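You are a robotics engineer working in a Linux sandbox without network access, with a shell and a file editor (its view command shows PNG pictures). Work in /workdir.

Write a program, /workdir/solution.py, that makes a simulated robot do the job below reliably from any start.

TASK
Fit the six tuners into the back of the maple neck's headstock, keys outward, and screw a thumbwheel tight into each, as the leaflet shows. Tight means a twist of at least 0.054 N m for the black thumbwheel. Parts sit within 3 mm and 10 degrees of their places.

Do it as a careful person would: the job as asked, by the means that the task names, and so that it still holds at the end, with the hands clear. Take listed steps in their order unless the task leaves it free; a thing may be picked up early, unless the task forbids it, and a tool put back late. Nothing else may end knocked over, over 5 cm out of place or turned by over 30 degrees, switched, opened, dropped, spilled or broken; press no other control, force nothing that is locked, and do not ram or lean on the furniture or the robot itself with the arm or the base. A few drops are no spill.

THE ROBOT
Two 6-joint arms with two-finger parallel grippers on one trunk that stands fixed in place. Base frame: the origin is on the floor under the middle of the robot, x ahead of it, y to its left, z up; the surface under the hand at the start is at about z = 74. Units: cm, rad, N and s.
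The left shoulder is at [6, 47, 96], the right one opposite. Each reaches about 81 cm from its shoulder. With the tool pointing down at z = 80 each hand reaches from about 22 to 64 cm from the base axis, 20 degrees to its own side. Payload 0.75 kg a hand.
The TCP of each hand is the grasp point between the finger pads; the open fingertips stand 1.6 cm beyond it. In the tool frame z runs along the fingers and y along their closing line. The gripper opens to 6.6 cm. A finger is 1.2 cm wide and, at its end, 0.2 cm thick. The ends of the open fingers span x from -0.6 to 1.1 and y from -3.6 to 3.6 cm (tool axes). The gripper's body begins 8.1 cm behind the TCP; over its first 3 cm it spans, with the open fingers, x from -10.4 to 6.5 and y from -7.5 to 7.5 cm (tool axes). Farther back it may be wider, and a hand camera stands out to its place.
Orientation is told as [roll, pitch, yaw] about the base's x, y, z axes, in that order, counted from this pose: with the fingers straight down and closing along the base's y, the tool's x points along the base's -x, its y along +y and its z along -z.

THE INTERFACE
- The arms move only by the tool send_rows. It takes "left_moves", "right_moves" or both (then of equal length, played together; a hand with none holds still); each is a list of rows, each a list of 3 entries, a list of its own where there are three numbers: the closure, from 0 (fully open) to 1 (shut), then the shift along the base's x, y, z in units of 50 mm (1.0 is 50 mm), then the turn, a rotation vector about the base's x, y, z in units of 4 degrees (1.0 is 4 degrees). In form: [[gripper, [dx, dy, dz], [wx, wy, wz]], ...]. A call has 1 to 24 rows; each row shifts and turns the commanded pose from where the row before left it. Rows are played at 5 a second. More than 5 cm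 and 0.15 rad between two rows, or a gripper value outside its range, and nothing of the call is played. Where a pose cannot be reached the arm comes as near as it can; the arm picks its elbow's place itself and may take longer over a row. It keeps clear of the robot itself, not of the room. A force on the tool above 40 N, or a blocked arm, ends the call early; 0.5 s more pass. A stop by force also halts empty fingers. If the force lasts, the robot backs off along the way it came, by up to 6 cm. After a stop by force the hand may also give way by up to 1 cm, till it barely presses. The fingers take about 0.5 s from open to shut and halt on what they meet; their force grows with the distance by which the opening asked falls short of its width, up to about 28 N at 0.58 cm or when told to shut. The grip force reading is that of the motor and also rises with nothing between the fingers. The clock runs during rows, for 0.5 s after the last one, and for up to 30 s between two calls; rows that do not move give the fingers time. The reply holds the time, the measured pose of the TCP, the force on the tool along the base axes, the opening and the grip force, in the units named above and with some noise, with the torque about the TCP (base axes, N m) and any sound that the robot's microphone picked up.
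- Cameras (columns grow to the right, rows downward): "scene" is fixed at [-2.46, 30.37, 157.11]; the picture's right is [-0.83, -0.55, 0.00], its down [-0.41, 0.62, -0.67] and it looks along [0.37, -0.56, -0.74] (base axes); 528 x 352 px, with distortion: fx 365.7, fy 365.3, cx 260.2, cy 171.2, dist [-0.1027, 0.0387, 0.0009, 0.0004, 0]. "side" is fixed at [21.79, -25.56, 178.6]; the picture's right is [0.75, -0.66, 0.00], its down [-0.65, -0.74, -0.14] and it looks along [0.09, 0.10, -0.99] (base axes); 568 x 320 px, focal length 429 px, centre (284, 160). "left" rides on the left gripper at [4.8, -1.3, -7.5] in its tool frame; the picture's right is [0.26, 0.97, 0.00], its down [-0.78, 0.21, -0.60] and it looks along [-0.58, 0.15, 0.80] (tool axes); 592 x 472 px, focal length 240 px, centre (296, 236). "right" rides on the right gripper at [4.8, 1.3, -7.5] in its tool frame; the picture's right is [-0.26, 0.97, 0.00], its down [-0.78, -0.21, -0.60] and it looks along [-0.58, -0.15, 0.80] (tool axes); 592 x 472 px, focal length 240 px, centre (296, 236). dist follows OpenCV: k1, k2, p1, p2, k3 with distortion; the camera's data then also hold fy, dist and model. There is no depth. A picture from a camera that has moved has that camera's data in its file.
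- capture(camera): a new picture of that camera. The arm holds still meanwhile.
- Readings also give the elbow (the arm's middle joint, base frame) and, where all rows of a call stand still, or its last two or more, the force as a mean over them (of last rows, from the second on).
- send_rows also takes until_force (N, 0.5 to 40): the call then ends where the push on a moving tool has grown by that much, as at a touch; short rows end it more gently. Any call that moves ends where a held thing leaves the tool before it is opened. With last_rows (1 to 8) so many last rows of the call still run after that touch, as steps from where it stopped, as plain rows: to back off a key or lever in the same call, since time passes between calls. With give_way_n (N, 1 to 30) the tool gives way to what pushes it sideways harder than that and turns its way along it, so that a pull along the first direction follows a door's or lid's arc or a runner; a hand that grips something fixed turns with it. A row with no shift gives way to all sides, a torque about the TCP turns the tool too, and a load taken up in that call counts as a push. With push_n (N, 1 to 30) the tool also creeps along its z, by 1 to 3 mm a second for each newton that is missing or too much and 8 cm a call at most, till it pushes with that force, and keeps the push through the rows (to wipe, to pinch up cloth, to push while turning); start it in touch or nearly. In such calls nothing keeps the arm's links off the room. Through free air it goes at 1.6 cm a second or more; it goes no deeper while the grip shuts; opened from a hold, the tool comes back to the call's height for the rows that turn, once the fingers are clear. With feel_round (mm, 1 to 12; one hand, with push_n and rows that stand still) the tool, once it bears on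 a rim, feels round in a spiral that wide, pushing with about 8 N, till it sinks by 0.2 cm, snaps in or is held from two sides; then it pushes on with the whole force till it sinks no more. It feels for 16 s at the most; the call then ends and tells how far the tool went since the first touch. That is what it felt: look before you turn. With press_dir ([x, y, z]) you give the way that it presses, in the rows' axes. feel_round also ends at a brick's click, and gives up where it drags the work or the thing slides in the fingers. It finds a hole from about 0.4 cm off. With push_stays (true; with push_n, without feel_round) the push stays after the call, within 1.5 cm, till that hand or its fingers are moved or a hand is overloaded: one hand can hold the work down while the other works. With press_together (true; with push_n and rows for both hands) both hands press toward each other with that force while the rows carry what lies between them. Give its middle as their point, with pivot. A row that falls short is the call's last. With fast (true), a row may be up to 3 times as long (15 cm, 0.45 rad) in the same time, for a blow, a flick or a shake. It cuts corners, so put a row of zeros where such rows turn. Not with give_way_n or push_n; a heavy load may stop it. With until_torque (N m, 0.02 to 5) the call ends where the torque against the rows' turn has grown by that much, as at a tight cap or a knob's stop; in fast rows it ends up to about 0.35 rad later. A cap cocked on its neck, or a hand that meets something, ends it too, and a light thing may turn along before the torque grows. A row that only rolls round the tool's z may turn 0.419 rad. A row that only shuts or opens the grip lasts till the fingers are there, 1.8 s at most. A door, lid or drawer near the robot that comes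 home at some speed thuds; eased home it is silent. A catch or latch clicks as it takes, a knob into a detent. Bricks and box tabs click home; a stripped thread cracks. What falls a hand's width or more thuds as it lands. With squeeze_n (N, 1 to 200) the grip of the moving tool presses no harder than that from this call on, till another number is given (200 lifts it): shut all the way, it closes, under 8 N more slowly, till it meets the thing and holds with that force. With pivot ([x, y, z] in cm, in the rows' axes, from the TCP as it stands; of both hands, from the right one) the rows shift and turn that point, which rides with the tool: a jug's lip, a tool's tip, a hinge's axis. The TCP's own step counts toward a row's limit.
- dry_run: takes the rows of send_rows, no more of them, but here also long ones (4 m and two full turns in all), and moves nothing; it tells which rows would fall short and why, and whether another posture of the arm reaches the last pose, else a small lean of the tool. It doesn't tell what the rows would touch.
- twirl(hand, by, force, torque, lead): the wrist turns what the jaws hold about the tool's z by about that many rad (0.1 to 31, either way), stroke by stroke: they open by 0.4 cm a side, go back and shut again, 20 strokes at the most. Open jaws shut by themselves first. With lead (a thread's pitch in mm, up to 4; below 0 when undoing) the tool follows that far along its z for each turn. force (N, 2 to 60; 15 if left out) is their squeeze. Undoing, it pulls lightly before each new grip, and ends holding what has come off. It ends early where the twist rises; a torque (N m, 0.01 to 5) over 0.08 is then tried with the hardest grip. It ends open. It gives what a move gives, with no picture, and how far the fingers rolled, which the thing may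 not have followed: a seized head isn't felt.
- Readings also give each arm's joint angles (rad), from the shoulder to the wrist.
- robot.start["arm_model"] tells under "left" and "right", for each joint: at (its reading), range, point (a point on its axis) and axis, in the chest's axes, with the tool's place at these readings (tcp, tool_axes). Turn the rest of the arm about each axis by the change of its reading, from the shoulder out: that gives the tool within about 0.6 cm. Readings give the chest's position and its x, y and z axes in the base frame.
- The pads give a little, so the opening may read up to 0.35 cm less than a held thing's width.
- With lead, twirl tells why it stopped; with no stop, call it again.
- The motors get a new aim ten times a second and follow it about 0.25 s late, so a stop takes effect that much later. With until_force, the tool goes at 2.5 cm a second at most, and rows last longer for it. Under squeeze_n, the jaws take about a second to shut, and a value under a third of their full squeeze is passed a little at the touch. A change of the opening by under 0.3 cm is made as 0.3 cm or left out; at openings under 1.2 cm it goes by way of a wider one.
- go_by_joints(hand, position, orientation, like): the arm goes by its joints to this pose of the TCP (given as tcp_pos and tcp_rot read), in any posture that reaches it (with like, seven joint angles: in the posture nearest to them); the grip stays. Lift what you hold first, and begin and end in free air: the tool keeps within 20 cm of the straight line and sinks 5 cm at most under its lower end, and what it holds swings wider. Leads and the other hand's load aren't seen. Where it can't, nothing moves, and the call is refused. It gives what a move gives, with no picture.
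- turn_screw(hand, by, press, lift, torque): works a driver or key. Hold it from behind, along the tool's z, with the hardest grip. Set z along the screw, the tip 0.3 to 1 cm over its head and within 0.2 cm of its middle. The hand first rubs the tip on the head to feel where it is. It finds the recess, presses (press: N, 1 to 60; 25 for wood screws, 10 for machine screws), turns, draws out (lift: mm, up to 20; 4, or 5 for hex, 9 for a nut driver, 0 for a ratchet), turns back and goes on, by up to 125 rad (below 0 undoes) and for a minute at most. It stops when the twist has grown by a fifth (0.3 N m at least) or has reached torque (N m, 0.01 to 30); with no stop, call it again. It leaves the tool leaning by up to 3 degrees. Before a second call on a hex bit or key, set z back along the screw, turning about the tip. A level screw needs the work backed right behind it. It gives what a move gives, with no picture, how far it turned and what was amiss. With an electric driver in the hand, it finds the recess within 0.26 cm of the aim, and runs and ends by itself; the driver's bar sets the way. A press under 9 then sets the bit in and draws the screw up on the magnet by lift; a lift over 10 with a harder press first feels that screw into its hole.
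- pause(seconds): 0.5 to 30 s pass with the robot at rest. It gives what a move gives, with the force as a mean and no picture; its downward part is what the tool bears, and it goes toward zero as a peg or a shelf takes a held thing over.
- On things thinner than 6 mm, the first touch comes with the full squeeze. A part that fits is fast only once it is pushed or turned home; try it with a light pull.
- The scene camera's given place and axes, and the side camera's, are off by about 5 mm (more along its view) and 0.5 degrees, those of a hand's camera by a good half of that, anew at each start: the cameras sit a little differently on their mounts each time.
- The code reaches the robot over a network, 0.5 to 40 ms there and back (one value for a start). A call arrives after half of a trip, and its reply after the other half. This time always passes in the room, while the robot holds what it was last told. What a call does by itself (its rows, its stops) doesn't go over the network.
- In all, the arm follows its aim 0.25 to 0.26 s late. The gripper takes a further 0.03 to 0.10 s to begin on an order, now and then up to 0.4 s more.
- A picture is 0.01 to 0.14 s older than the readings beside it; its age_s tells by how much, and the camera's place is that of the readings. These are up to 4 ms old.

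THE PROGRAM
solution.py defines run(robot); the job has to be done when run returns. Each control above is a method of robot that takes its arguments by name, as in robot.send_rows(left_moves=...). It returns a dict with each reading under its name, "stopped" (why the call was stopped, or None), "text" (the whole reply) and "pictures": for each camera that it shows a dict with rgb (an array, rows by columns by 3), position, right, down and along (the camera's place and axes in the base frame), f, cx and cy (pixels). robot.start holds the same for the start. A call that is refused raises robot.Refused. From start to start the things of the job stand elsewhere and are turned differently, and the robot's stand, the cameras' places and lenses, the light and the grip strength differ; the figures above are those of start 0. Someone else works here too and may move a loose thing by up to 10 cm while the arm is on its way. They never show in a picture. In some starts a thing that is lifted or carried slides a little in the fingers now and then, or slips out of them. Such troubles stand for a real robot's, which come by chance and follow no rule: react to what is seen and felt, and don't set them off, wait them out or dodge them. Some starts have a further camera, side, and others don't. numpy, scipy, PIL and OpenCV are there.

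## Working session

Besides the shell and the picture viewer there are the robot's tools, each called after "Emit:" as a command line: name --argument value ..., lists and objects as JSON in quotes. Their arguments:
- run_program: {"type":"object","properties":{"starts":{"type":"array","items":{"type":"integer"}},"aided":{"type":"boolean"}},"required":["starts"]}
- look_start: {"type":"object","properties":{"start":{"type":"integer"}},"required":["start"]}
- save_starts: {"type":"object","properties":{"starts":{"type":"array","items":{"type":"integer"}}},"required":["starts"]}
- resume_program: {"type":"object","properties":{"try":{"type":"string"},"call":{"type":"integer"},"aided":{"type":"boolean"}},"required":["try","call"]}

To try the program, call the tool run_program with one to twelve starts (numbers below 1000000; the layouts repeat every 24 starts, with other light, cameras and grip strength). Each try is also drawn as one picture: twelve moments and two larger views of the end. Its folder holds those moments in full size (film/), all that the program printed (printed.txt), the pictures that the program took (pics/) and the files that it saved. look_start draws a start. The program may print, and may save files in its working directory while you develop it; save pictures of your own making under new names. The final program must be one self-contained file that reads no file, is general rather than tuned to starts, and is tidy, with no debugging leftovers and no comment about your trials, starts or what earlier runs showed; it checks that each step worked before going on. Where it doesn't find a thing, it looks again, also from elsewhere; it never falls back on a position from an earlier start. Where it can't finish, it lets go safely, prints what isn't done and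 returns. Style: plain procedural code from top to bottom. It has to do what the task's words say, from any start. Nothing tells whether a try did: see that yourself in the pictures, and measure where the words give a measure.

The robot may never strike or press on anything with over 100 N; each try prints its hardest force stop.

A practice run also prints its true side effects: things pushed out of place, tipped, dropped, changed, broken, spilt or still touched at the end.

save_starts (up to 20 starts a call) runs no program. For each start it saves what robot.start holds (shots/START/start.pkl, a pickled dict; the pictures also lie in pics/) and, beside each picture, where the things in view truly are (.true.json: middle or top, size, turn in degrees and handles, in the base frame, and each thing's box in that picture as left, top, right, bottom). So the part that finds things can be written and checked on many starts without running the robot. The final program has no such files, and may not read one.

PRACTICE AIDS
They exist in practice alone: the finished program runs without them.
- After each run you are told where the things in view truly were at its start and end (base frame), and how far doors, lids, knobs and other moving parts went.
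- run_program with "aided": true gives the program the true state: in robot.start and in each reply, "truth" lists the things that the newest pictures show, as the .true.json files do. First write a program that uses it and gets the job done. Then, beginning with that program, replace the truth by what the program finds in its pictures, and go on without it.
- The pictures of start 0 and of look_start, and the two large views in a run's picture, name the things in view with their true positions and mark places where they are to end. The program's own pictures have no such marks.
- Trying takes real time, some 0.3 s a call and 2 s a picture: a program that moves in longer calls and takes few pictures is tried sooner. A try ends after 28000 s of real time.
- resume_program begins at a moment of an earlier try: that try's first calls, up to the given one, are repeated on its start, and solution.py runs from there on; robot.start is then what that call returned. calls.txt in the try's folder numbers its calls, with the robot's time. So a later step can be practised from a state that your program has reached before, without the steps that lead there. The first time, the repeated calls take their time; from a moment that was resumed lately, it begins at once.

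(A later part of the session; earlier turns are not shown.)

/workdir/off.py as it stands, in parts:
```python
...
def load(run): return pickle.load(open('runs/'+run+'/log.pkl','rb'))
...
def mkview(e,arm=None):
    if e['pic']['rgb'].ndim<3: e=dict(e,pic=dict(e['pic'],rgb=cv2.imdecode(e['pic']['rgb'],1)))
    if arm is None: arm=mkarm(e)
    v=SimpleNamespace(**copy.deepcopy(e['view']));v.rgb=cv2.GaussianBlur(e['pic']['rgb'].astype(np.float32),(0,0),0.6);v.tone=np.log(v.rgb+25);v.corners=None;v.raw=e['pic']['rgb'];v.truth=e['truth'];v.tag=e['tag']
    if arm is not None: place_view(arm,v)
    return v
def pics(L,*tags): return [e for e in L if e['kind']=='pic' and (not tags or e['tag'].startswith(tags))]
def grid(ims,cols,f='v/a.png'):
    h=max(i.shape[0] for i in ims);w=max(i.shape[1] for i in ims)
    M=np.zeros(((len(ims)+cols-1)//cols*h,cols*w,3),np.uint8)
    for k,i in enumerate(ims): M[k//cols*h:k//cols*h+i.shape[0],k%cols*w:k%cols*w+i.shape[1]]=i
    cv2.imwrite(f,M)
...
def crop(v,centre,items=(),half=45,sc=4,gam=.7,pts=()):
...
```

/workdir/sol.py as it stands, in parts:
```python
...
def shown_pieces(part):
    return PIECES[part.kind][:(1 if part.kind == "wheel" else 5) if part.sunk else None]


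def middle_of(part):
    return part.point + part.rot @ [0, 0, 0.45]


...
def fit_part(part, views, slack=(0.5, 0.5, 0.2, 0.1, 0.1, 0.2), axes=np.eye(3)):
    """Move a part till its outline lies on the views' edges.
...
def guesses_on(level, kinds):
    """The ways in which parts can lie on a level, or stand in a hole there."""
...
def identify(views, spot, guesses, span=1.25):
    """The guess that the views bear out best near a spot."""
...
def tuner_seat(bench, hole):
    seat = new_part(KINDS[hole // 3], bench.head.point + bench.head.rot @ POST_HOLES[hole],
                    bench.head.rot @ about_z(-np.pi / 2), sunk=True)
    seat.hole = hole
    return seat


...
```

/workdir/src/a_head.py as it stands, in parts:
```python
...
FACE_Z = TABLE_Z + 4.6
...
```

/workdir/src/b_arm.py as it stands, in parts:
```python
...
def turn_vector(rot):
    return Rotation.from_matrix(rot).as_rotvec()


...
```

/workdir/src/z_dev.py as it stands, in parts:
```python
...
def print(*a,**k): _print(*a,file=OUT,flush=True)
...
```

```bash
cd /workdir; cat src/f_plan.py src/g_look.py
```

```text
# ---------------------------------------------------------------- choosing grips

def wheel_grips():
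    """Ways to hold a thumbwheel, as (middle of the fingertips, approach, closing line, width, cost)."""
    options = [([0.33, 0, 0.47], [-1, 0, 0], [0, 0, 1], 0.66, 2)]
    for degrees in range(0, 181, 5):
        s, c = np.sin(np.radians(degrees)), np.cos(np.radians(degrees))
        height = min(0.47 - 0.55 * c + 0.2 * s * c, 0.62 - 0.47 * s if degrees > 100 else 1)
        options.append(([-0.45 * s, 0, height], [-s, 0, -c], [0, 1, 0], 1.8, 0))
    return options


def tuner_grips():
    """The same for a tuner: by the box's face or corner, end to end, by the drum, key, bushing or post."""
    options = []

    def add(skew, tips, approach, closing, width, cost):
        rot = about_z(-np.radians(skew))
        options.append((rot @ tips, rot @ approach, rot @ closing, width, cost))

    for degrees in range(-135, 136, 5):
        s, c = np.sin(np.radians(degrees)), np.cos(np.radians(degrees))
        height = 0.18 + 0.47 * abs(s) + 0.4 * max(-c, 0)
        if -65 <= degrees <= 60:
            add(0, [-0.19, 0.15 - 0.6 * s, height], [0, -s, -c], [1, 0, 0], 2.24, 0)
        for skew in (-25, -35) if -65 <= degrees <= -30 else ():
            add(skew, [-0.26, -0.3 * s, height], [0, -s, -c], [1, 0, 0], 2.38, 2.5)
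        add(0, [-0.3 - 0.55 * s, 1.48, height], [-s, 0, -c], [0, 1, 0], 4.8, 1.5)
        for skew, depth in ((-8, 0.3), (0, 0.42), (10, 0.45), (20, 0.42)) if degrees >= 20 else ():
            add(skew, [0.47 * abs(c) - depth, 0, height], [-s, 0, -c], [0, 1, 0], 1.85, 8 - 10 * depth + 0.1 * abs(skew))
        if abs(degrees) <= 120 and degrees % 10 == 0:
            add(0, [-0.93 - 0.4 * s, 3.1 - 0.4 * c, 0.48], [-s, -c, 0], [0, 0, 1], 0.68, 0.7)
        for skew in range(-33, 30, 12) if degrees >= 80 and degrees % 10 == 0 else ():
            add(skew, [-0.4 * s, 0, -1.75 - 0.4 * c], [-s, 0, -c], [0, 1, 0], 0.5, 2)
            add(skew + 180, [-0.4 * s, 0, -1.85 - 0.4 * c], [-s, 0, -c], [0, 1, 0], 0.5, 2)
            if degrees >= 90:
                add(skew, [-0.4 * s, 0, -0.9 - 0.6 * c], [-s, 0, -c], [0, 1, 0], 0.92, 2.5)
    return options


def all_grips(kind):
    """The hand's poses in a part's frame, with the camera on either side."""
    mirror = np.array([1, -1 if kind == "bass" else 1, 1])
    grips = []
    for tips, approach, closing, width, cost in wheel_grips() if kind == "wheel" else tuner_grips():
        z = mirror * approach
        for y in (mirror * closing, -mirror * closing):
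            grips.append(SimpleNamespace(point=mirror * tips - 0.4 * z, rot=np.transpose([np.cross(y, z), y, z]),
                                         width=width, cost=cost))
    return grips


GRIPS = {kind: all_grips(kind) for kind in KINDS}


def hand_at(part, hold):
    return part.point + part.rot @ hold.point, part.rot @ hold.rot


def pose_costs(arm, prisms, points, rots, openings):
    """How awkward each pose of the hand is: by lean, reach and clearance. Infinite where it won't do."""
    costs = np.full(len(points), np.inf)
    lean, askew = np.degrees(np.arccos(np.clip(-rots[:, 2, 2], -1, 1))), np.abs(rots[:, 2, 1])
    tried = np.nonzero((lean < MOST_LEAN) & (askew < 0.6))[0]
    if len(tried):
        spare = np.min([room(arm, points[tried] + height * UP, rots[tried]) for height in (0, 2, 4)], axis=0)
        q = inverse(arm, points[tried], rots[tried])[0]
        above = inverse(arm, points[tried] * [1, 1, 0] + (FACE_Z + 7) * UP, rots[tried], q[:, 3])[0]
        smooth = (q[:, 4] * above[:, 4] > 0) & (np.abs(q[:, 3] - above[:, 3]) < 0.8)
        wrist = 0.15 * (q[:, 3] ** 2 + q[:, 5] ** 2) + 2 * (q[:, 4] < 0)
        costs[tried] = np.where((spare > 0) & smooth, 4 * np.exp(-np.abs(spare) / 1.2) + wrist, np.inf)
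    costs += (lean / 60) ** 2 + 0.1 * np.maximum(lean - 55, 0) + 20 * np.maximum(askew - 0.4, 0)
    costs += 2 * np.maximum(rots[:, 2, 0], 0)
    tried = np.nonzero(np.isfinite(costs))[0]
    padding = np.float32(0.1 + 0.035 * np.linalg.norm(HAND_POINTS, axis=1))
    for first in range(0, len(tried), 200):
        some = tried[first:first + 200]
        hand = HAND_POINTS + (openings[some, None] / 2 * HAND_SIDES)[..., None] * [0, 1, 0]
        hand = np.float32(points[some, None] + hand @ rots[some].transpose(0, 2, 1))
        near = prisms[beside(prisms, points[some]).min(0) < 18]
        above = hand[..., 2:] - np.float32(near[:, -1])
        aside = beside(near, hand)
        gaps = np.hypot(np.maximum(aside, 0), np.maximum(above, 0)) + np.minimum(np.maximum(aside, above), 0)
        gaps = (gaps - padding[:, None]).min(1)
        costs[some] += np.where(gaps.min(1) > -0.35, 1.5 * np.exp(-np.maximum(gaps, -1) / 0.3).sum(1), np.inf)
        costs[some] += 25 * np.maximum(-0.1 - gaps.min(1), 0)
    return costs


def hold_costs(arm, prisms, parts, holds, gap):
    """The costs of the hand at each part (rows) in each grip (columns), open by a gap."""
    rots = np.array([part.rot for part in parts])[:, None]
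    points = np.array([part.point for part in parts])[:, None] + (rots @ np.array([hold.point for hold in holds])[..., None])[..., 0]
    rots = rots @ np.array([hold.rot for hold in holds])
    openings = np.tile([hold.width + gap for hold in holds], len(parts))
    return pose_costs(arm, prisms, points.reshape(-1, 3), rots.reshape(-1, 3, 3), openings).reshape(len(parts), -1)


def alike(part):
    """The poses in which a part fills the same room."""
    return [new_part(part.kind, part.point, part.rot @ about_z(angle), part.sunk)
            for angle in np.radians(np.arange(0, 360, 10) if part.kind == "wheel" else [0])]


def free_spots(bench, prisms):
    """Five roomy places on the mat, not far from the headstock."""
    points = bench_grid(bench.head, TABLE_Z)[24::6, 80:-40:6].reshape(-1, 3)
    points = points[points[:, 0] < bench.head.point[0]]
    worth = np.minimum(beside(prisms[1:], points).min(1), 6) - 0.05 * np.linalg.norm(points - bench.head.point, axis=1)
    spots = []
    for _ in range(5):
        spots.append(points[worth.argmax()])
        worth[np.linalg.norm(points - spots[-1], axis=1) < 5] = -99
    return spots


def stopovers(bench, kind, prisms):
    """Poses on free patches of the mat, where a part can be laid down and taken anew."""
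    poses = []
    for spot in free_spots(bench, prisms):
        for up in STOPOVER_RESTS[kind]:
            lying = resting(kind, up, TABLE_Z)
            shape = np.vstack(PIECES[kind]) @ lying.rot.T
            for rot in (about_z(yaw) for yaw in np.radians(np.arange(0, 360, 15))):
                point = lying.point + (spot - rot @ (shape.min(0) + shape.max(0)) / 2) * [1, 1, 0]
                if beside(prisms[1:], point + shape[::9] @ rot.T).min() > 0.8:
                    poses.append(new_part(kind, point, rot @ lying.rot))
    return poses


def choose(arm, bench, kind, prisms, holds, so_far, goals):
    """The grip and the pose to take a part to next: a goal or, where that is too awkward, a stopover.

    Returns the grip's index and the pose, or None.
    """
    costs = hold_costs(arm, prisms, goals, holds, RELEASE_GAP) + so_far
    costs += [[20 * (beside(prisms[prisms[:, -1] > FACE_Z + 0.4], goal.point).min() < 1.2 and kind != "wheel")
               - 2 * (goal.hole % 3)] for goal in goals]
    targets = list(goals)
    stops = stopovers(bench, kind, prisms) if costs.min() > STOPOVER_COST + 4 else []
    if stops:
        finish = hold_costs(arm, prisms, goals, GRIPS[kind], RELEASE_GAP).min(0) + [hold.cost for hold in GRIPS[kind]]
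        ending = [hold for hold, cost in zip(GRIPS[kind], finish) if np.isfinite(cost)]
        usable = np.nonzero(np.isfinite(so_far))[0]
        if ending and len(usable):
            retake = (hold_costs(arm, prisms, stops, ending, TAKE_GAP) + finish[np.isfinite(finish)]).min(1)
            more = np.full((len(stops), len(holds)), np.inf)
            more[:, usable] = hold_costs(arm, prisms, stops, [holds[k] for k in usable], RELEASE_GAP)
            costs, targets = np.vstack([costs, more + so_far + retake[:, None] + STOPOVER_COST]), targets + stops
    row, column = np.unravel_index(costs.argmin(), costs.shape)
    return (column, targets[row], costs.min()) if np.isfinite(costs.min()) else None


def plan_take(arm, bench, part, goals):
    """The part's pose (one of those alike) and the grip in which to take it; None if there is none."""
    prisms, poses, holds = obstacles(bench, part), alike(part), GRIPS[part.kind]
    costs = hold_costs(arm, prisms, poses, holds, TAKE_GAP) + [hold.cost for hold in holds]
    costs += bench.luck.uniform(0, 2 * np.clip(bench.setbacks - 2, 0, 4), costs.shape)
    choice = choose(arm, bench, part.kind, prisms, holds, costs.min(0), goals)
    return choice and (poses[costs[:, choice[0]].argmin()], holds[choice[0]], choice[1], choice[2])


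def tuner_seat(bench, hole):
    seat = new_part(KINDS[hole // 3], bench.head.point + bench.head.rot @ POST_HOLES[hole],
                    bench.head.rot @ about_z(-np.pi / 2), sunk=True)
    seat.hole = hole
    return seat


def wheel_seats(bench, hole):
    """The poses of a thumbwheel just entered in a tuner."""
    seats = alike(new_part("wheel", [*bench.tuners[hole].point[:2], FACE_Z + WHEEL_ENTERED], np.eye(3), sunk=True))
    for seat in seats:
        seat.hole = hole
    return seats




# ---------------------------------------------------------------- looking about

def find_headstock(arm):
    """Search the bench for the headstock, and calibrate the arm on it. None if it isn't seen."""
    for x, y in [(x, y) for y in (-8, -22, 4, -36) for x in (52, 63, 42)]:
        view = look_at(arm, np.array([x, y, FACE_Z]), 20)
        if arm.mount is arm.given_mount:
            calibrate_mount(arm, [view])
            place_view(arm, view)
        sighting = camera_over_headstock(view)
        if sighting is None:
            continue
        middle = np.r_[(view.position - view.axes @ sighting[1].T @ sighting[0])[:2], FACE_Z]
        views = [view] + [look_at(arm, middle, distance, swing, lean) for swing, lean, distance in CALIBRATION_VIEWS]
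        sightings = [(view, sighting) for view, sighting in zip(views, map(camera_over_headstock, views)) if sighting]
        if len(sightings) > 3:
            return calibrate(arm, sightings)
    return None


def survey(arm, bench):
    """Look over the whole mat for the blocks and the loose parts, each time from another side."""
    swing = (0, 25, -25)[bench.surveys % 3]
    bench.surveys += 1
    views = [look_at(arm, np.r_[bench.head.point[:2] + [x, y], TABLE_Z], 27, swing, 8)
             for k, y in enumerate((14, 4, -6, -17, -29, -42)) for x in ((-10, -25), (-25, -10))[k % 2]]
    bench.blocks, bench.loose = find_blocks(views, bench.head), []
    bench.loose = find_parts(views, bench)


def look_round(arm, target):
    """Close views of a place from three sides, the nearest side first."""
    order = 1 if (arm.point - target) @ about_z(np.radians(bearing(arm, target)))[:, 1] + arm.q[3] < 0 else -1
    return [look_at(arm, target, distance, swing, lean) for swing, lean, distance in CLOSE_VIEWS[::order]]


def inspect(arm, bench, part):
    """Look closely at a loose part and its neighbours. Returns it as now seen, or None if it is gone."""
    spot = middle_of(part)
    views = look_round(arm, spot)
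    seen = identify(views, spot, guesses_on(level_under(bench, spot, 0.2), ["wheel"] if part.kind == "wheel" else KINDS[:2]))
    others = [other for other in bench.loose if other is not part]
    for other in others:
        if sum(sees(view, middle_of(other)[None])[0] for view in views) > 1:
            again = fit_part(other, views)
            if belief(again) > 0.75:
                other.point, other.rot = again.point, again.rot
    if belief(seen) < 0.66:
        bench.loose = others
        return None
    seen = fit_part(seen, views)
    bench.loose = [other for other in others if not overlap(other, seen)] + [seen]
    bench.loose += find_parts(views, bench)
    return seen


def track_neck(bench, views):
    """Follow the neck, which may slide along its cradle, by its holes or by the tuners in it."""
    seats = [tuner_seat(bench, hole) for hole in range(6) if bench.tuners[hole]]

    def refit(slide, some):
        return [fit_part(new_part(seat.kind, seat.point + slide * bench.head.rot[:, 1], seat.rot, True), views)
                for seat in some]

    if seats:
        slide = 0
        if np.median([tuner.score for tuner in refit(0, seats)]) < 0.5:
            slide = max(np.arange(-2, 2.1, 0.4), key=lambda slide: sum(tuner.score for tuner in refit(slide, seats)))
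        shifts = [tuner.point - seat.point for tuner, seat in zip(refit(slide, seats), seats) if tuner.score > 0.45]
    else:
        shifts = [view.position - bench.head.rot @ sighting[0] - bench.head.point
                  for view, sighting in zip(views, map(camera_over_headstock, views)) if sighting]
    shift = np.median(shifts, axis=0) * [1, 1, 0] if shifts else np.zeros(3)
    if np.linalg.norm(shift) > 0.12:
        for thing in [bench.head] + fitted_parts(bench):
            thing.point = thing.point + shift


def is_seated(seat, tuner):
    off, askew = tuner.point - seat.point, np.degrees(turn_vector(tuner.rot @ seat.rot.T))
    return tuner.score > 0.45 and np.linalg.norm(off) < 0.22 and np.linalg.norm(askew[:2]) < 6 and abs(askew[2]) < 8


def wheel_on(tuner, views):
    """The thumbwheel that stands in a tuner, or None."""
    guesses = [new_part("wheel", tuner.point + height * UP, np.eye(3), True) for height in (1.4, 1.7, 2.0)]
    wheel = max((fit_part(guess, views, (0.15, 0.15, 0.3, 0.05, 0.05, 0.05)) for guess in guesses), key=belief)
    off = wheel.point - tuner.point
    return wheel if wheel.score > 0.6 and np.linalg.norm(off[:2]) < 0.25 and 1.2 < off[2] < 2.05 else None


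def review(arm, bench, hole):
    """Look closely at a hole of the headstock, and note what is in it and what lies about."""
    views = look_round(arm, bench.head.point + bench.head.rot @ POST_HOLES[hole] * 0.7 + UP)
    track_neck(bench, views)
    seat = tuner_seat(bench, hole)
    tuner = fit_part(seat, views)
    if not is_seated(seat, tuner) or tuner.score < 0.6:
        tuner = max(tuner, identify(views, middle_of(seat), guesses_on(FACE_Z, [seat.kind])), key=belief)
    seated = is_seated(seat, tuner)
    bench.tuners[hole], bench.wheels[hole] = (tuner, wheel_on(tuner, views)) if seated else (None, None)
    bench.loose = [part for part in bench.loose if not overlap(part, seat)]
    if not seated and belief(tuner) > 0.56 and not any(overlap(tuner, part) for part in fitted_parts(bench)):
        bench.loose.append(tuner)
    bench.loose += find_parts(views, bench)
```

```bash
cd /workdir; cat src/h_work.py src/z_dev.py src/x3.py b.sh ed.py
```

```text
# ---------------------------------------------------------------- handling parts

def held_part(arm):
    rot = arm.rot @ arm.held.rot.T
    return new_part(arm.held.kind, arm.point - rot @ arm.held.point, rot)


def check_hold(arm):
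    """Look how the part really sits between the fingers. False if it isn't there."""
    view = snap(arm)
    if abs(arm.opening - arm.held.width) > 0.35:
        return False
    part, fits = held_part(arm), []
    for x, z, pivot in [(0, 0, 0)] + [(x, z, pivot) for x in (-0.4, 0, 0.4) for z in (0, 0.4) for pivot in (-0.3, 0, 0.3)]:
        swing = turn(pivot * arm.rot[:, 1])
        guess = new_part(part.kind, arm.point + arm.rot @ [x, 0, z] + swing @ (part.point - arm.point), swing @ part.rot)
        fits.append(fit_part(guess, [view], (0.25, 0.08, 0.25, 0.05, 0.15, 0.08), arm.rot))
        fits[-1].score -= 0.05 * np.linalg.norm([x, z, pivot])
        if fits[0].score > 0.75:
            break
    best = max(fits, key=lambda fit: fit.score)
    if best.score > 0.4:
        arm.held.point, arm.held.rot = (view.point - best.point) @ best.rot, best.rot.T @ view.rot
    return True


def still_there(part, view):
    return fit_part(part, [view], (0.1, 0.1, 0.1, 0.05, 0.05, 0.05)).score > 0.3


def take(arm, bench, part, pose, hold):
    """Pick up a part, standing in a pose, with a grip. False if that didn't work."""
    point, rot = hand_at(pose, hold)
    if not travel(arm, point + 3 * UP, rot, hold.width + TAKE_GAP) or not still_there(pose, snap(arm)):
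        return False
    if not (move_to(arm, point + 1.2 * UP, rot, 0.1, 0.4) and move_to(arm, point, rot)):
        rise(arm, 2)
        return False
    grip(arm, 0, squeeze_n=SQUEEZE[part.kind])
    if abs(arm.opening - hold.width) > 0.3:
        grip(arm, hold.width + TAKE_GAP)
        rise(arm, 2)
        return False
    slip = (arm.point - point) @ rot * [1, 0, 1]
    arm.held = SimpleNamespace(kind=part.kind, point=hold.point + hold.rot @ slip, rot=hold.rot, width=hold.width)
    bench.loose = [other for other in bench.loose if other is not part]
    rise(arm, 3.3 if part.sunk and part.kind != "wheel" else 1.5)
    return True


def let_go(arm):
    relax(arm)
    grip(arm, arm.held.width + RELEASE_GAP)
    arm.held = None
    rise(arm, 2)


def heights_over(target):
    """The heights at which a part pauses on its way down: a tuner's post enters first, then its bushing."""
    return (3.3, 2.95, 1.25) if target.sunk and target.kind != "wheel" else (1.4, 0.85)


def free_place(arm, bench):
    """The held part as it is, on a free patch of the mat."""
    part = held_part(arm)
    lowest = min((np.vstack(PIECES[part.kind]) @ part.rot[2]).min(),
                 arm.point[2] - part.point[2] + (HAND_POINTS @ arm.rot[2]).min() - 0.2)
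    places = [new_part(part.kind, spot - lowest * UP, about_z(yaw) @ part.rot)
              for spot in free_spots(bench, obstacles(bench)) for yaw in np.radians(np.arange(0, 360, 30))]
    return max(places, key=lambda place: min(room(arm, *hand_at(place, arm.held)), 3))


def carry(arm, bench, goals, target):
    """Bring the held part over a target, or over another if it has shifted too much in the fingers.

    Returns the pose that it is over, or None if the part is lost.
    """
    prisms = obstacles(bench)

    def cost():
        return min(hold_costs(arm, prisms, [target], [arm.held], RELEASE_GAP)[0, 0], 99)

    bearable = min(cost(), 30) + 5
    for _ in range(4):
        if not check_hold(arm):
            return None
        if cost() > bearable:
            choice = choose(arm, bench, arm.held.kind, prisms, [arm.held], np.zeros(1), goals)
            target = choice[1] if choice else free_place(arm, bench)
            bearable = cost() + 5
        point, rot = hand_at(target, arm.held)
        point = point + heights_over(target)[0] * UP
        if np.linalg.norm(point - arm.point) < 1 and np.linalg.norm(turn_vector(rot @ arm.rot.T)) < 0.15:
            break
        travel(arm, point, rot)
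    return target


def feel_for_hole(arm):
    play(arm, [arm.aim] * 10, push_n=4, feel_round=3, press_dir=[0, 0, -1])
    arm.aim, arm.way, arm.doubt = arm.q, np.zeros(6), 1


def insert(arm, seat):
    """Lower the held part into its seat, feeling for the hole where it sticks. False if it won't go in."""
    point, rot = hand_at(seat, arm.held)
    heights = heights_over(seat)
    if not move_to(arm, point + heights[1] * UP, rot, 0.06, 0.2):
        return False
    if all(move_to(arm, point + height * UP, rot, 0.06, 0.25) for height in heights[2:]):
        glide(arm, point - 0.5 * UP, rot)
    for twist in (0, 0, 0.07, -0.07, 0):
        height = arm.point[2] - point[2]
        if height < 0.2 or abs(arm.opening - arm.held.width) > 0.35:
            break
        if twist and height < 0.6:
            glide(arm, *hand_at(new_part(seat.kind, seat.point - 0.4 * UP, about_z(twist) @ seat.rot), arm.held))
        else:
            feel_for_hole(arm)
    return -0.35 < arm.point[2] - point[2] < 0.2


def lay_down(arm, bench, place):
    point, rot = hand_at(place, arm.held)
    if np.linalg.norm(point - arm.point) > 3:
        travel(arm, point + 1.4 * UP, rot)
    if move_to(arm, point + 0.6 * UP, rot, 0.3, 0.3):
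        glide(arm, point - 0.2 * UP, rot, 0.3)
    part = held_part(arm)
    part.score = 1
    bench.loose.append(part)
    let_go(arm)


def pick_part(arm, bench, kind, goals):
    """The loose part of a kind to take next: one on the headstock, a tuner that lies, or else the easiest."""
    options = []
    for part in bench.loose:
        plan = part.kind == kind and plan_take(arm, bench, part, goals)
        if plan:
            later = (part.point[2] < FACE_Z - 0.3) + (kind != "wheel" and part.sunk)
            options.append((plan[3] + 10 * later + 100 * max(0.72 - belief(part), 0), part))
    return min(options, key=lambda option: option[0])[1] if options else None


def bring(arm, bench, kind, goals):
    """Take a loose part of a kind toward one of the goals, and see what has come of it."""
    known = pick_part(arm, bench, kind, goals)
    part = known and inspect(arm, bench, known)
    if part is None:
        if known is None or belief(known) > 0.75:
            survey(arm, bench)
        return
    plan = part.kind == kind and plan_take(arm, bench, part, goals)
    if not plan or not take(arm, bench, part, *plan[:2]):
        return
    target = plan[2]
    for _ in range(2):
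        target = carry(arm, bench, goals, target)
        if target is None:
            arm.held = None
            return survey(arm, bench)
        if not target.sunk:
            return lay_down(arm, bench, target)
        if insert(arm, target):
            let_go(arm)
            return review(arm, bench, target.hole)
        rise(arm, max(target.point[2] + heights_over(target)[0] - held_part(arm).point[2], 0.5))
    lay_down(arm, bench, free_place(arm, bench))
    review(arm, bench, target.hole)


# ---------------------------------------------------------------- screwing

def turning_pose(middle, hold, heading):
    return hand_at(new_part("wheel", middle, about_z(np.radians(heading + 180))), hold)


def plan_strokes(arm, bench, hole):
    """The grip that gives the longest stroke for the least lean, and the headings that the stroke runs through."""
    middle = tuner_seat(bench, hole).point + WHEEL_HOME * UP
    headings = bearing(arm, middle) + np.arange(90, -91, -5)
    poses = [new_part("wheel", middle, about_z(np.radians(heading + 180))) for heading in headings]
    holds = [hold for hold in GRIPS["wheel"] if hold.rot[0, 0] > 0.3 and hold.width > 1]
    costs = hold_costs(arm, obstacles(bench, bench.tuners[hole], bench.wheels[hole]), poses, holds, STROKE_GAP)
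    options = []
    for hold, column in zip(holds, costs.T):
        for first in range(len(headings)):
            for last in range(first + 2, min(first + 27, len(headings))):
                worth = (last - first) / (2 + column[first:last + 1].max()) / (1.3 - hold.rot[0, 2])
                options.append((worth, hold, headings[first:last + 1]))
    worth, hold, headings = max(options, key=lambda option: option[0])
    return (hold, headings) if worth > 0 else None


def stroke(arm, middle, hold, headings):
    """Turn a thumbwheel clockwise once through the headings, pressing a little, and swing back over it.

    Returns by how many turns the fingers went round with it, 0 if they didn't get hold of it.
    """
    point, rot = turning_pose(middle, hold, headings[0])
    if arm.doubt >= 1 or np.linalg.norm(point - arm.point) > 3:
        travel(arm, point + 1.2 * UP, rot, hold.width + STROKE_GAP)
    turned = 0
    if settle(arm, point + 1.2 * UP, rot, 0.2, 0.5) and move_to(arm, point, rot, 0.1, 0.2):
        grip(arm, 0, squeeze_n=SQUEEZE["wheel"])
        if abs(arm.opening - hold.width) < 0.15:
            before = arm.rot
            poses = [turning_pose(middle - 0.8 * UP, hold, heading) for heading in headings[1:]]
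            if play(arm, led(arm, joint_path(arm, poses, arm.q[3]))) and abs(arm.opening - hold.width) < 0.15:
                turned = -turn_vector(arm.rot @ before.T)[2] / (2 * np.pi)
        grip(arm, hold.width + STROKE_GAP)
    if turned:
        back = [(0.6, headings[-1])] + [(1.2, heading) for heading in np.r_[headings[:0:-2], headings[0]]]
        poses = [turning_pose(middle + lift * UP, hold, heading) for lift, heading in back]
        play(arm, led(arm, joint_path(arm, poses, arm.q[3])))
    else:
        rise(arm, 2)
    return turned


def turns_left(bench, hole):
    return np.clip((bench.wheels[hole].point[2] - FACE_Z - WHEEL_HOME) / PITCH, 0, 3)


def tighten(arm, bench, hole):
    """Screw a thumbwheel down. From near its stop, go on well past that, so that the fingers slip on it."""
    plan = plan_strokes(arm, bench, hole)
    left = turns_left(bench, hole)
    middle = np.r_[bench.tuners[hole].point[:2], FACE_Z + WHEEL_HOME + 0.1]
    near = left < 1.5
    left += 0.7 * near
    while plan and left > 0:
        turned = stroke(arm, middle, *plan)
        if turned < 0.01:
            break
        left -= turned
    review(arm, bench, hole)
    bench.tight[hole] = near and left <= 0 and bench.wheels[hole] is not None and turns_left(bench, hole) < 1


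# ---------------------------------------------------------------- the job

def progress(bench):
    return len(fitted_parts(bench)) + sum(bench.tight)


def next_step(arm, bench):
    """Do what comes next in the leaflet's order."""
    before = progress(bench)
    empty = [hole for hole in range(6) if bench.tuners[hole] is None]
    if empty:
        kind = KINDS[empty[0] // 3]
        bring(arm, bench, kind, [tuner_seat(bench, hole) for hole in empty if KINDS[hole // 3] == kind])
    else:
        hole = next(hole for hole in (2, 1, 0, 5, 4, 3) if not bench.tight[hole])
        if bench.wheels[hole] is None:
            bring(arm, bench, "wheel", wheel_seats(bench, hole))
        else:
            tighten(arm, bench, hole)
    bench.setbacks = 0 if progress(bench) > before else bench.setbacks + 1


def new_bench(head):
    return SimpleNamespace(head=head, blocks=[], loose=[], tuners=[None] * 6, wheels=[None] * 6, tight=[False] * 6,
                           surveys=0, setbacks=0, luck=np.random.default_rng(0))


# ---- dev
import pickle,time,base64,zlib
np.set_printoptions(precision=2,suppress=True,linewidth=200)
_print=print;OUT=open('out.txt','w')
def print(*a,**k): _print(*a,file=OUT,flush=True)
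LOG=[];TAG=[''];G=SimpleNamespace(arm=None,bench=None,d=np.zeros(3),n=0)
_snap=snap;_play=play
class Proxy:
    def __init__(s,r): s.r=r;s.start=r.start;s.Refused=r.Refused;s.truth=r.start.get('truth') or []
    def __getattr__(s,k):
        f=getattr(s.r,k)
        def call(**a):
            c=f(**a);G.n+=1;s.truth=c.get('truth') or []
            if k=='capture': s.raw=c['pictures'][a['camera']]
            return c
        return call
def state(arm): return pickle.loads(pickle.dumps({k:v for k,v in vars(arm).items() if k not in('robot','reading')}))
def bstate():
    if G.bench is None: return None
    def cl(x):
        if isinstance(x,list): return [cl(y) for y in x]
        if isinstance(x,SimpleNamespace): return SimpleNamespace(**{k:cl(v) for k,v in vars(x).items() if k!='views'})
        return x.copy() if isinstance(x,np.ndarray) else x
    return cl(G.bench)
def snap(arm):
    v=_snap(arm);d={k:x for k,x in vars(v).items() if k not in('rgb','tone','free','corners')}
    pic=dict(arm.robot.raw);pic['rgb']=cv2.imencode('.png',pic['rgb'])[1]
    LOG.append(dict(kind='pic',tag=TAG[0],view=d,pic=pic,truth=arm.robot.truth,arm=state(arm),t=arm.reading['time'],n=G.n,bench=bstate()));return v
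def play(arm,aims,opening=None,**o):
    r=_play(arm,aims,opening,**o)
    x=[l for l in arm.reading['text'].split('\n') if not l.startswith(('left','right','chest','time'))]
    if x and 'push_n' not in o: print('!!',G.n,TAG[0],arm.reading['time'],x)
    LOG.append(dict(kind='go',tag=TAG[0],arm=state(arm),t=arm.reading['time'],n=G.n,truth=arm.robot.truth,rd={k:v for k,v in arm.reading.items() if k.startswith('right')}));return r
def dump(): pickle.dump(LOG,open('log.pkl','wb'))
def desc(R): return f"h{np.degrees(np.arctan2(R[1,2],R[0,2])):.0f} l{np.degrees(np.arccos(-R[2,2])):.0f}{' flip' if R[2,0]>.05 else ''} s{np.degrees(np.arcsin(R[2,1])):.0f}"
def centre(p): return p.point+(p.rot@[-.4,1.45*(1 if p.kind=='treble' else -1),-.6] if p.kind!='wheel' else 0)
def tr(p):
    T=[t for t in G.arm.robot.truth if t['name'].startswith({'wheel':'black'}.get(p.kind,p.kind))]
    if not T: return ''
    t=min(T,key=lambda t:np.linalg.norm(t['centre']-centre(p)+G.d));return f" |true{np.array(t['centre'])+G.d-centre(p)} y{t['yaw']:.0f} t{t['tilt']}"
def pd(p,t=True):
    if p is None: return 'None'
    return f"{p.kind[0]}{'*' if p.sunk else ''}{p.point} y{np.degrees(np.arctan2(p.rot[1,0],p.rot[0,0])):.0f} t{np.degrees(np.arccos(np.clip(p.rot[2,2],-1,1))):.0f} s{p.score:.2f}"+(f" hole{p.hole}" if hasattr(p,'hole') else '')+(tr(p) if t else '')
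def wrap(name,show,tag=True):
    if name not in globals(): return
    f=globals()[name]
    def g(*a,**k):
        old=TAG[0]
        if tag: TAG[0]=name
        t=time.process_time();r=f(*a,**k);TAG[0]=old
        s=show(r,*a)
        if s is not None: print(f"[{G.n} {G.arm.reading['time']:.0f}s c{time.process_time()-t:.0f}] {name}: {s}",flush=True)
        return r
    globals()[name]=g
def sh_head(r,arm):
    n=[t for t in arm.robot.start.get('truth') or [] if 'neck' in t['name']]
    if n and r: G.d=np.r_[r.point[:2]-np.array(n[0]['centre'][:2])-[0,24.2],0]
    return r and f"{r.point} yaw {np.degrees(turn_vector(r.rot)[2]):.1f} d{G.d} err{arm.joint_error*1000}"
def sh_hold(r,arm):
    p=held_part(arm);return f"{r} open{arm.opening} at{(p.point-arm.point)@arm.rot} hold{arm.held.point} z{arm.held.rot[:,2]} {pd(p)}"
wrap('find_headstock',sh_head)
wrap('survey',lambda r,arm,b:f"{[x[[0,1,6]].round(1).tolist() for x in b.blocks]}"+''.join('\n     '+pd(p) for p in b.loose))
wrap('inspect',lambda r,arm,b,p:f"{pd(r)} n={len(b.loose)}")
wrap('take',lambda r,arm,b,p,pose,hold:f"{r} w{hold.width} {desc(hand_at(pose,hold)[1])} open{arm.opening} "+(pd(held_part(arm)) if arm.held else ''))
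wrap('still_there',lambda r,p,v:(lambda s:f"{r} {s:.2f}" if s<.6 else None)(fit_part(p,[v],(0.1, 0.1, 0.1, 0.05, 0.05, 0.05)).score),False)
wrap('check_hold',sh_hold)
wrap('carry',lambda r,arm,*a:pd(r,False)+' '+desc(arm.rot))
wrap('feel_for_hole',lambda r,arm:f"{pd(held_part(arm))}")
wrap('move_to',lambda r,arm,p,*a:None if r else f'FAILED off{arm.point-p}',False)
wrap('lay_down',lambda r,arm,b,p:pd(b.loose[-1]))
wrap('insert',lambda r,arm,t:f"{r} off{held_part(arm).point-t.point} {pd(held_part(arm))}")
wrap('let_go',lambda r,*a:None)
wrap('stroke',lambda r,*a:None if r else 'FAILED')
wrap('tighten',lambda r,*a:None)
wrap('plan_strokes',lambda r,*a:r and f"l{np.degrees(np.arccos(-r[0].rot[2,2])):.0f} {r[1][[0,-1]]}" or 'NONE')
wrap('review',lambda r,arm,b,h:f"{h} head{b.head.point[:2]} true{[(np.array(t['centre'])+G.d+[0,24.2,1])[:2] for t in arm.robot.truth if 'neck' in t['name']][:1]} n={len(b.loose)} {pd(b.tuners[h])}"+(f"\n        {pd(b.wheels[h])}" if b.wheels[h] else ''))
def mark(r,arm,b,*a):
    LOG.append(dict(kind='mark',n=G.n,arm=state(arm),bench=bstate(),d=G.d));return f"MARK {''.join(str(sum(bool(x[h]) for x in(b.tuners,b.wheels,b.tight))) for h in range(6))}"
wrap('next_step',mark)
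def resume(robot,blob):
    e=pickle.loads(zlib.decompress(base64.b64decode(blob)));G.n=e['n'];G.d=e['d']
    arm=SimpleNamespace(robot=robot,**e['arm']);arm.reading=robot.start;note_reading(arm,robot.start);G.arm=arm;G.bench=e['bench'];return arm,e['bench']
def begin(robot):
    arm=G.arm=take_arm(robot)
    head=find_headstock(arm)
    bench=G.bench=new_bench(head)
    survey(arm,bench);print(mark(0,arm,bench),G.n);return arm,bench
def run(robot):
    robot=Proxy(robot)
    try:
        arm,bench=resume(robot,BLOB) if 'BLOB' in globals() else begin(robot)
        for _ in range(globals().get('STEPS',50)):
            if all(bench.tight) or bench.setbacks>6: break
            next_step(arm,bench)
        _print('END',mark(0,arm,bench),arm.reading['time'])
    finally: dump()
#!/bin/bash
# b.sh exp: dev build
cd /workdir/src; cat [a-h]_*.py z_dev.py $1.py > ../solution.py; cat [a-h]_*.py > ../sol.py
def sub(f,a,b,n=1):
    s=open('src/'+f).read(); assert s.count(a)>=1,(f,a); open('src/'+f,'w').write(s.replace(a,b) if n==0 else s.replace(a,b,n))
def func(f,name,new):
    import re
    s=open('src/'+f).read(); m=re.search(r'^def '+name+r'\(.*?(?=\n\n\n|\Z)',s,re.S|re.M); assert m,name
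    open('src/'+f,'w').write(s[:m.start()]+new.strip('\n')+('\n' if m.end()==len(s) else '')+s[m.end():])
```

```bash
cd /workdir; cat off.py; cat t42.py; cat t58.py | head -30; cat t51.py; cat rs.py
```

```text
import pickle,sys,copy,time
from sol import *
import sol
np.set_printoptions(precision=3,suppress=True,linewidth=200)
def load(run): return pickle.load(open('runs/'+run+'/log.pkl','rb'))
def mkarm(e): return SimpleNamespace(**copy.deepcopy(e['arm']))
def mkview(e,arm=None):
    if e['pic']['rgb'].ndim<3: e=dict(e,pic=dict(e['pic'],rgb=cv2.imdecode(e['pic']['rgb'],1)))
    if arm is None: arm=mkarm(e)
    v=SimpleNamespace(**copy.deepcopy(e['view']));v.rgb=cv2.GaussianBlur(e['pic']['rgb'].astype(np.float32),(0,0),0.6);v.tone=np.log(v.rgb+25);v.corners=None;v.raw=e['pic']['rgb'];v.truth=e['truth'];v.tag=e['tag']
    if arm is not None: place_view(arm,v)
    return v
def pics(L,*tags): return [e for e in L if e['kind']=='pic' and (not tags or e['tag'].startswith(tags))]
def grid(ims,cols,f='v/a.png'):
    h=max(i.shape[0] for i in ims);w=max(i.shape[1] for i in ims)
    M=np.zeros(((len(ims)+cols-1)//cols*h,cols*w,3),np.uint8)
    for k,i in enumerate(ims): M[k//cols*h:k//cols*h+i.shape[0],k%cols*w:k%cols*w+i.shape[1]]=i
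    cv2.imwrite(f,M)
def bgr(v,gam=1): return np.ascontiguousarray((255*(v.raw[:,:,::-1]/255.)**gam).astype(np.uint8))
def label(im,t): cv2.putText(im,str(t),(3,14),0,0.5,(0,255,255),1);return im
def crop(v,centre,items=(),half=45,sc=4,gam=.7,pts=()):
    cen=project(v,np.array(centre,float)).round().astype(int)
    im=cv2.getRectSubPix(bgr(v,gam),(2*half+1,2*half+1),(float(cen[0]),float(cen[1])))
    im=cv2.resize(im,None,fx=sc,fy=sc,interpolation=cv2.INTER_CUBIC)
    for X in items:
        P=(project(v,X)-cen+half+.5)*sc-.5
        cv2.polylines(im,[np.int32(cv2.convexHull(np.float32(P))*8)],True,(0,0,255),1,cv2.LINE_AA,3)
    for X in pts:
        for p in ((project(v,X)-cen+half+.5)*sc-.5).reshape(-1,2): cv2.circle(im,tuple(int(a) for a in p.round()),1,(0,0,255),-1)
    return im

def calibrated(L):
    P=pics(L,'head','find');arm=mkarm(P[-1]);arm.reading=None
    V=[mkview(e,arm) for e in P];obs=[(v,camera_over_headstock(v)) for v in V]
    nr=sol.note_reading;sol.note_reading=lambda *a:0
    head=calibrate(arm,[o for o in obs if o[1] is not None]);sol.note_reading=nr
    return arm,head
def cached(run):
    import os
    L=load(run);f=f'runs/{run}/cal.pkl'
    if not os.path.exists(f): pickle.dump(calibrated(L),open(f,'wb'))
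    return (L,)+pickle.load(open(f,'rb'))
from off import *
L=load(sys.argv[1]);a,b=int(sys.argv[2]),int(sys.argv[3]);prev=None
for e in L:
    if e['kind']=='go' and a<=e['n']<=b:
        A=mkarm(e);s=''
        if A.held is not None:
            p=held_part(A);c=p.point+(p.rot@[-.4,1.45*(1 if p.kind=='treble' else -1),-.6] if p.kind!='wheel' else 0);last=c
            s=f"part{p.point.round(2)} r{np.degrees(turn_vector(p.rot@about_z(np.pi/2))).round(0)}"
        else: c=A.point
        t=min(e['truth'],key=lambda t:np.linalg.norm(t['centre']-c))
        print(e['n'],e['tag'][:5],s or A.point.round(2),'dq',((A.q-prev.q)*1000).round() if prev else '','lead',((A.aim-A.q-softness(A.q)[0])*1000).round(),'o',A.opening,t['centre'],t['yaw'],t['tilt']);prev=A
from off import *
ims=[]
for run,ns in (('027_start4',(133,254,480)),('027_start0',(93,61,247))):
    L=load(run)
    for e in pics(L,'check_hold'):
        if e['n'] in ns:
            v=mkview(e);ims.append(label(bgr(v,.8)[120:440,130:470].copy(),f"{run} {e['n']}"))
grid(ims,3)
from off import *
import json,glob
np.set_printoptions(precision=1)
def desc(R): return f"h{np.degrees(np.arctan2(R[1,2],R[0,2])):.0f}l{np.degrees(np.arccos(-R[2,2])):.0f}{'F' if R[2,0]>.05 else ''}"
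def truth(s):
    T={}
    for f in glob.glob(f'shots/{s}/pics/*.true.json'):
        for t in json.load(open(f))['things']: T[t['name'],tuple(t['centre'])]=t
    return list(T.values())
def bench_of(s):
    T=truth(s);n=[t for t in T if 'neck' in t['name']][0]
    b=SimpleNamespace(head=SimpleNamespace(point=np.r_[np.add(n['centre'][:2],[0,24.2]),FACE_Z],rot=np.eye(3)),blocks=[],loose=[],tuners=[None]*6,wheels=[None]*6,setbacks=0,luck=np.random.default_rng(0))
    for t in T:
        nm=t['name'];c=np.array(t['centre']);yaw=np.radians(t['yaw'])
        if nm.endswith('block'): k=int(nm.startswith('thumb'));b.blocks.append(prism(c,BLOCKS[k][1],BLOCKS[k][0],yaw))
        elif 'side tuner' in nm or nm.startswith('black thumb'):
            kind={'t':'treble','b':'bass'}[nm[0]] if 'tuner' in nm else 'wheel';off=np.array([-.4,1.45*(1 if kind=='treble' else -1),-.6])*(kind!='wheel')
            if t['tilt']<10 and c[2]>75.2: R=about_z(yaw);b.loose.append(new_part(kind,c-R@off,R,True,1));continue
            O=[resting(kind,u,TABLE_Z) for u in RESTS[kind]]
            p=min(O,key=lambda p:abs((p.point+p.rot@off)[2]-c[2])+abs(np.degrees(np.arccos(p.rot[2,2]))-t['tilt'])/30)
            R=about_z(yaw-np.arctan2(p.rot[1,0],p.rot[0,0]))@p.rot;b.loose.append(new_part(kind,np.r_[(c-R@off)[:2],p.point[2]],R,False,1))
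    return b
if __name__=='__main__':
  arm=mkarm(load('023_start4')[0]);arm.joint_error=np.zeros(6)
  for s in eval(sys.argv[1]):
    b=bench_of(s);o=[];t0=time.time()
    for it in range(22):
        empty=[h for h in range(6) if b.tuners[h] is None]
        if empty: kind=KINDS[empty[0]//3];goals=[tuner_seat(b,h) for h in empty if KINDS[h//3]==kind]
        else:
            hs=[h for h in (2,1,0,5,4,3) if b.wheels[h] is None]
            if not hs: break
            kind='wheel';goals=wheel_seats(b,hs[0])
        part=pick_part(arm,b,kind,goals)
        if part is None: o.append(f'NONE {kind} {[p.point for p in b.loose if p.kind==kind]}');break
        pose,hold,tg,c=plan_take(arm,b,part,goals);b.loose=[p for p in b.loose if p is not part]
        o.append(f"{kind[0]}{'' if part.sunk else '_'}{hold.width}/{c:.0f}>{tg.hole if tg.sunk else 'S'}"+(f"({desc(hand_at(pose,hold)[1])},{desc(hand_at(tg,hold)[1])})" if c>9 else ''))
        if not tg.sunk: tg.score=1;b.loose.append(tg)
        elif kind!='wheel':
            b.tuners[tg.hole]=tg
        else:
            b.wheels[tg.hole]=new_part('wheel',tg.point-.3*UP,np.eye(3),True)
            if len(sys.argv)>2:
                r=plan_strokes(arm,b,tg.hole);o[-1]+=f"[{r and (round(np.degrees(np.arccos(-r[0].rot[2,2]))),round(r[1][0]-r[1][-1]))}]"
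    print(s,f'{time.time()-t0:.0f}s',' '.join(o),flush=True)
# rs.py run call exp : dev build that resumes from a mark or any logged call
import sys,pickle,zlib,base64,os,sol
L=pickle.load(open(f'runs/{sys.argv[1]}/log.pkl','rb'));M=[e for e in L if e['kind']=='mark'];n=int(sys.argv[2])
e=[e for e in M if e['n']==n]
if e: e=e[0]
else:
    print([e['n'] for e in M])
    e=dict(n=n,arm=[e for e in L if e['n']==n][-1]['arm'],bench=[e for e in L if e['n']<=n and e.get('bench')][-1]['bench'],d=M[0]['d'])
os.system(f'./b.sh {sys.argv[3]}')
open('solution.py','a').write('\nBLOB=%r\n'%base64.b64encode(zlib.compress(pickle.dumps(e))))
```

```bash
cd /workdir; ./b.sh x3; ls runs/029_start3 runs/029_start4; cat > t60.py <<'E'
from off import *
ims=[]
for run,n in (('029_start3',294),('027_start4',None)):
    if n is None: break
    L=load(run);P=[e for e in pics(L,'review') if n-12<=e['n']<=n][-3:]
    V=[mkview(e) for e in P];b=P[-1]['bench'];hole=0
    seat=tuner_seat(b,hole);t=fit_part(seat,V);print(t.point-seat.point,np.degrees(turn_vector(t.rot@seat.rot.T)),t.score)
    t2=identify(V,middle_of(seat),guesses_on(FACE_Z,[seat.kind]));print(t2.point-seat.point,np.degrees(turn_vector(t2.rot@seat.rot.T)),t2.score,t2.sunk)
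    print([(x['centre'],x['yaw'],x['tilt']) for x in P[-1]['truth'] if 'tuner' in x['name'] and x['centre'][0]>50])
    for v in V: ims.append(crop(v,middle_of(seat),[t.point+p@t.rot.T for p in shown_pieces(t)],half=70,sc=3))
grid(ims,3)
E
python3 t60.py
```

```text
runs/029_start3:
calls.txt
film
film.png
log.pkl
out.txt
pics
printed.txt
solution.py

runs/029_start4:
calls.txt
film
film.png
log.pkl
out.txt
pics
printed.txt
solution.py
[-0.201  0.112  0.085] [ 0.136  0.751 -2.387] 0.7154585561997248
[-0.201  0.112  0.085] [ 0.142  0.763 -2.386] 0.7139181759968856 True
[([58.4, -8.5, 78.0], -93.0, 0), ([71.2, -11.8, 87.3], -88.0, 0)]
```

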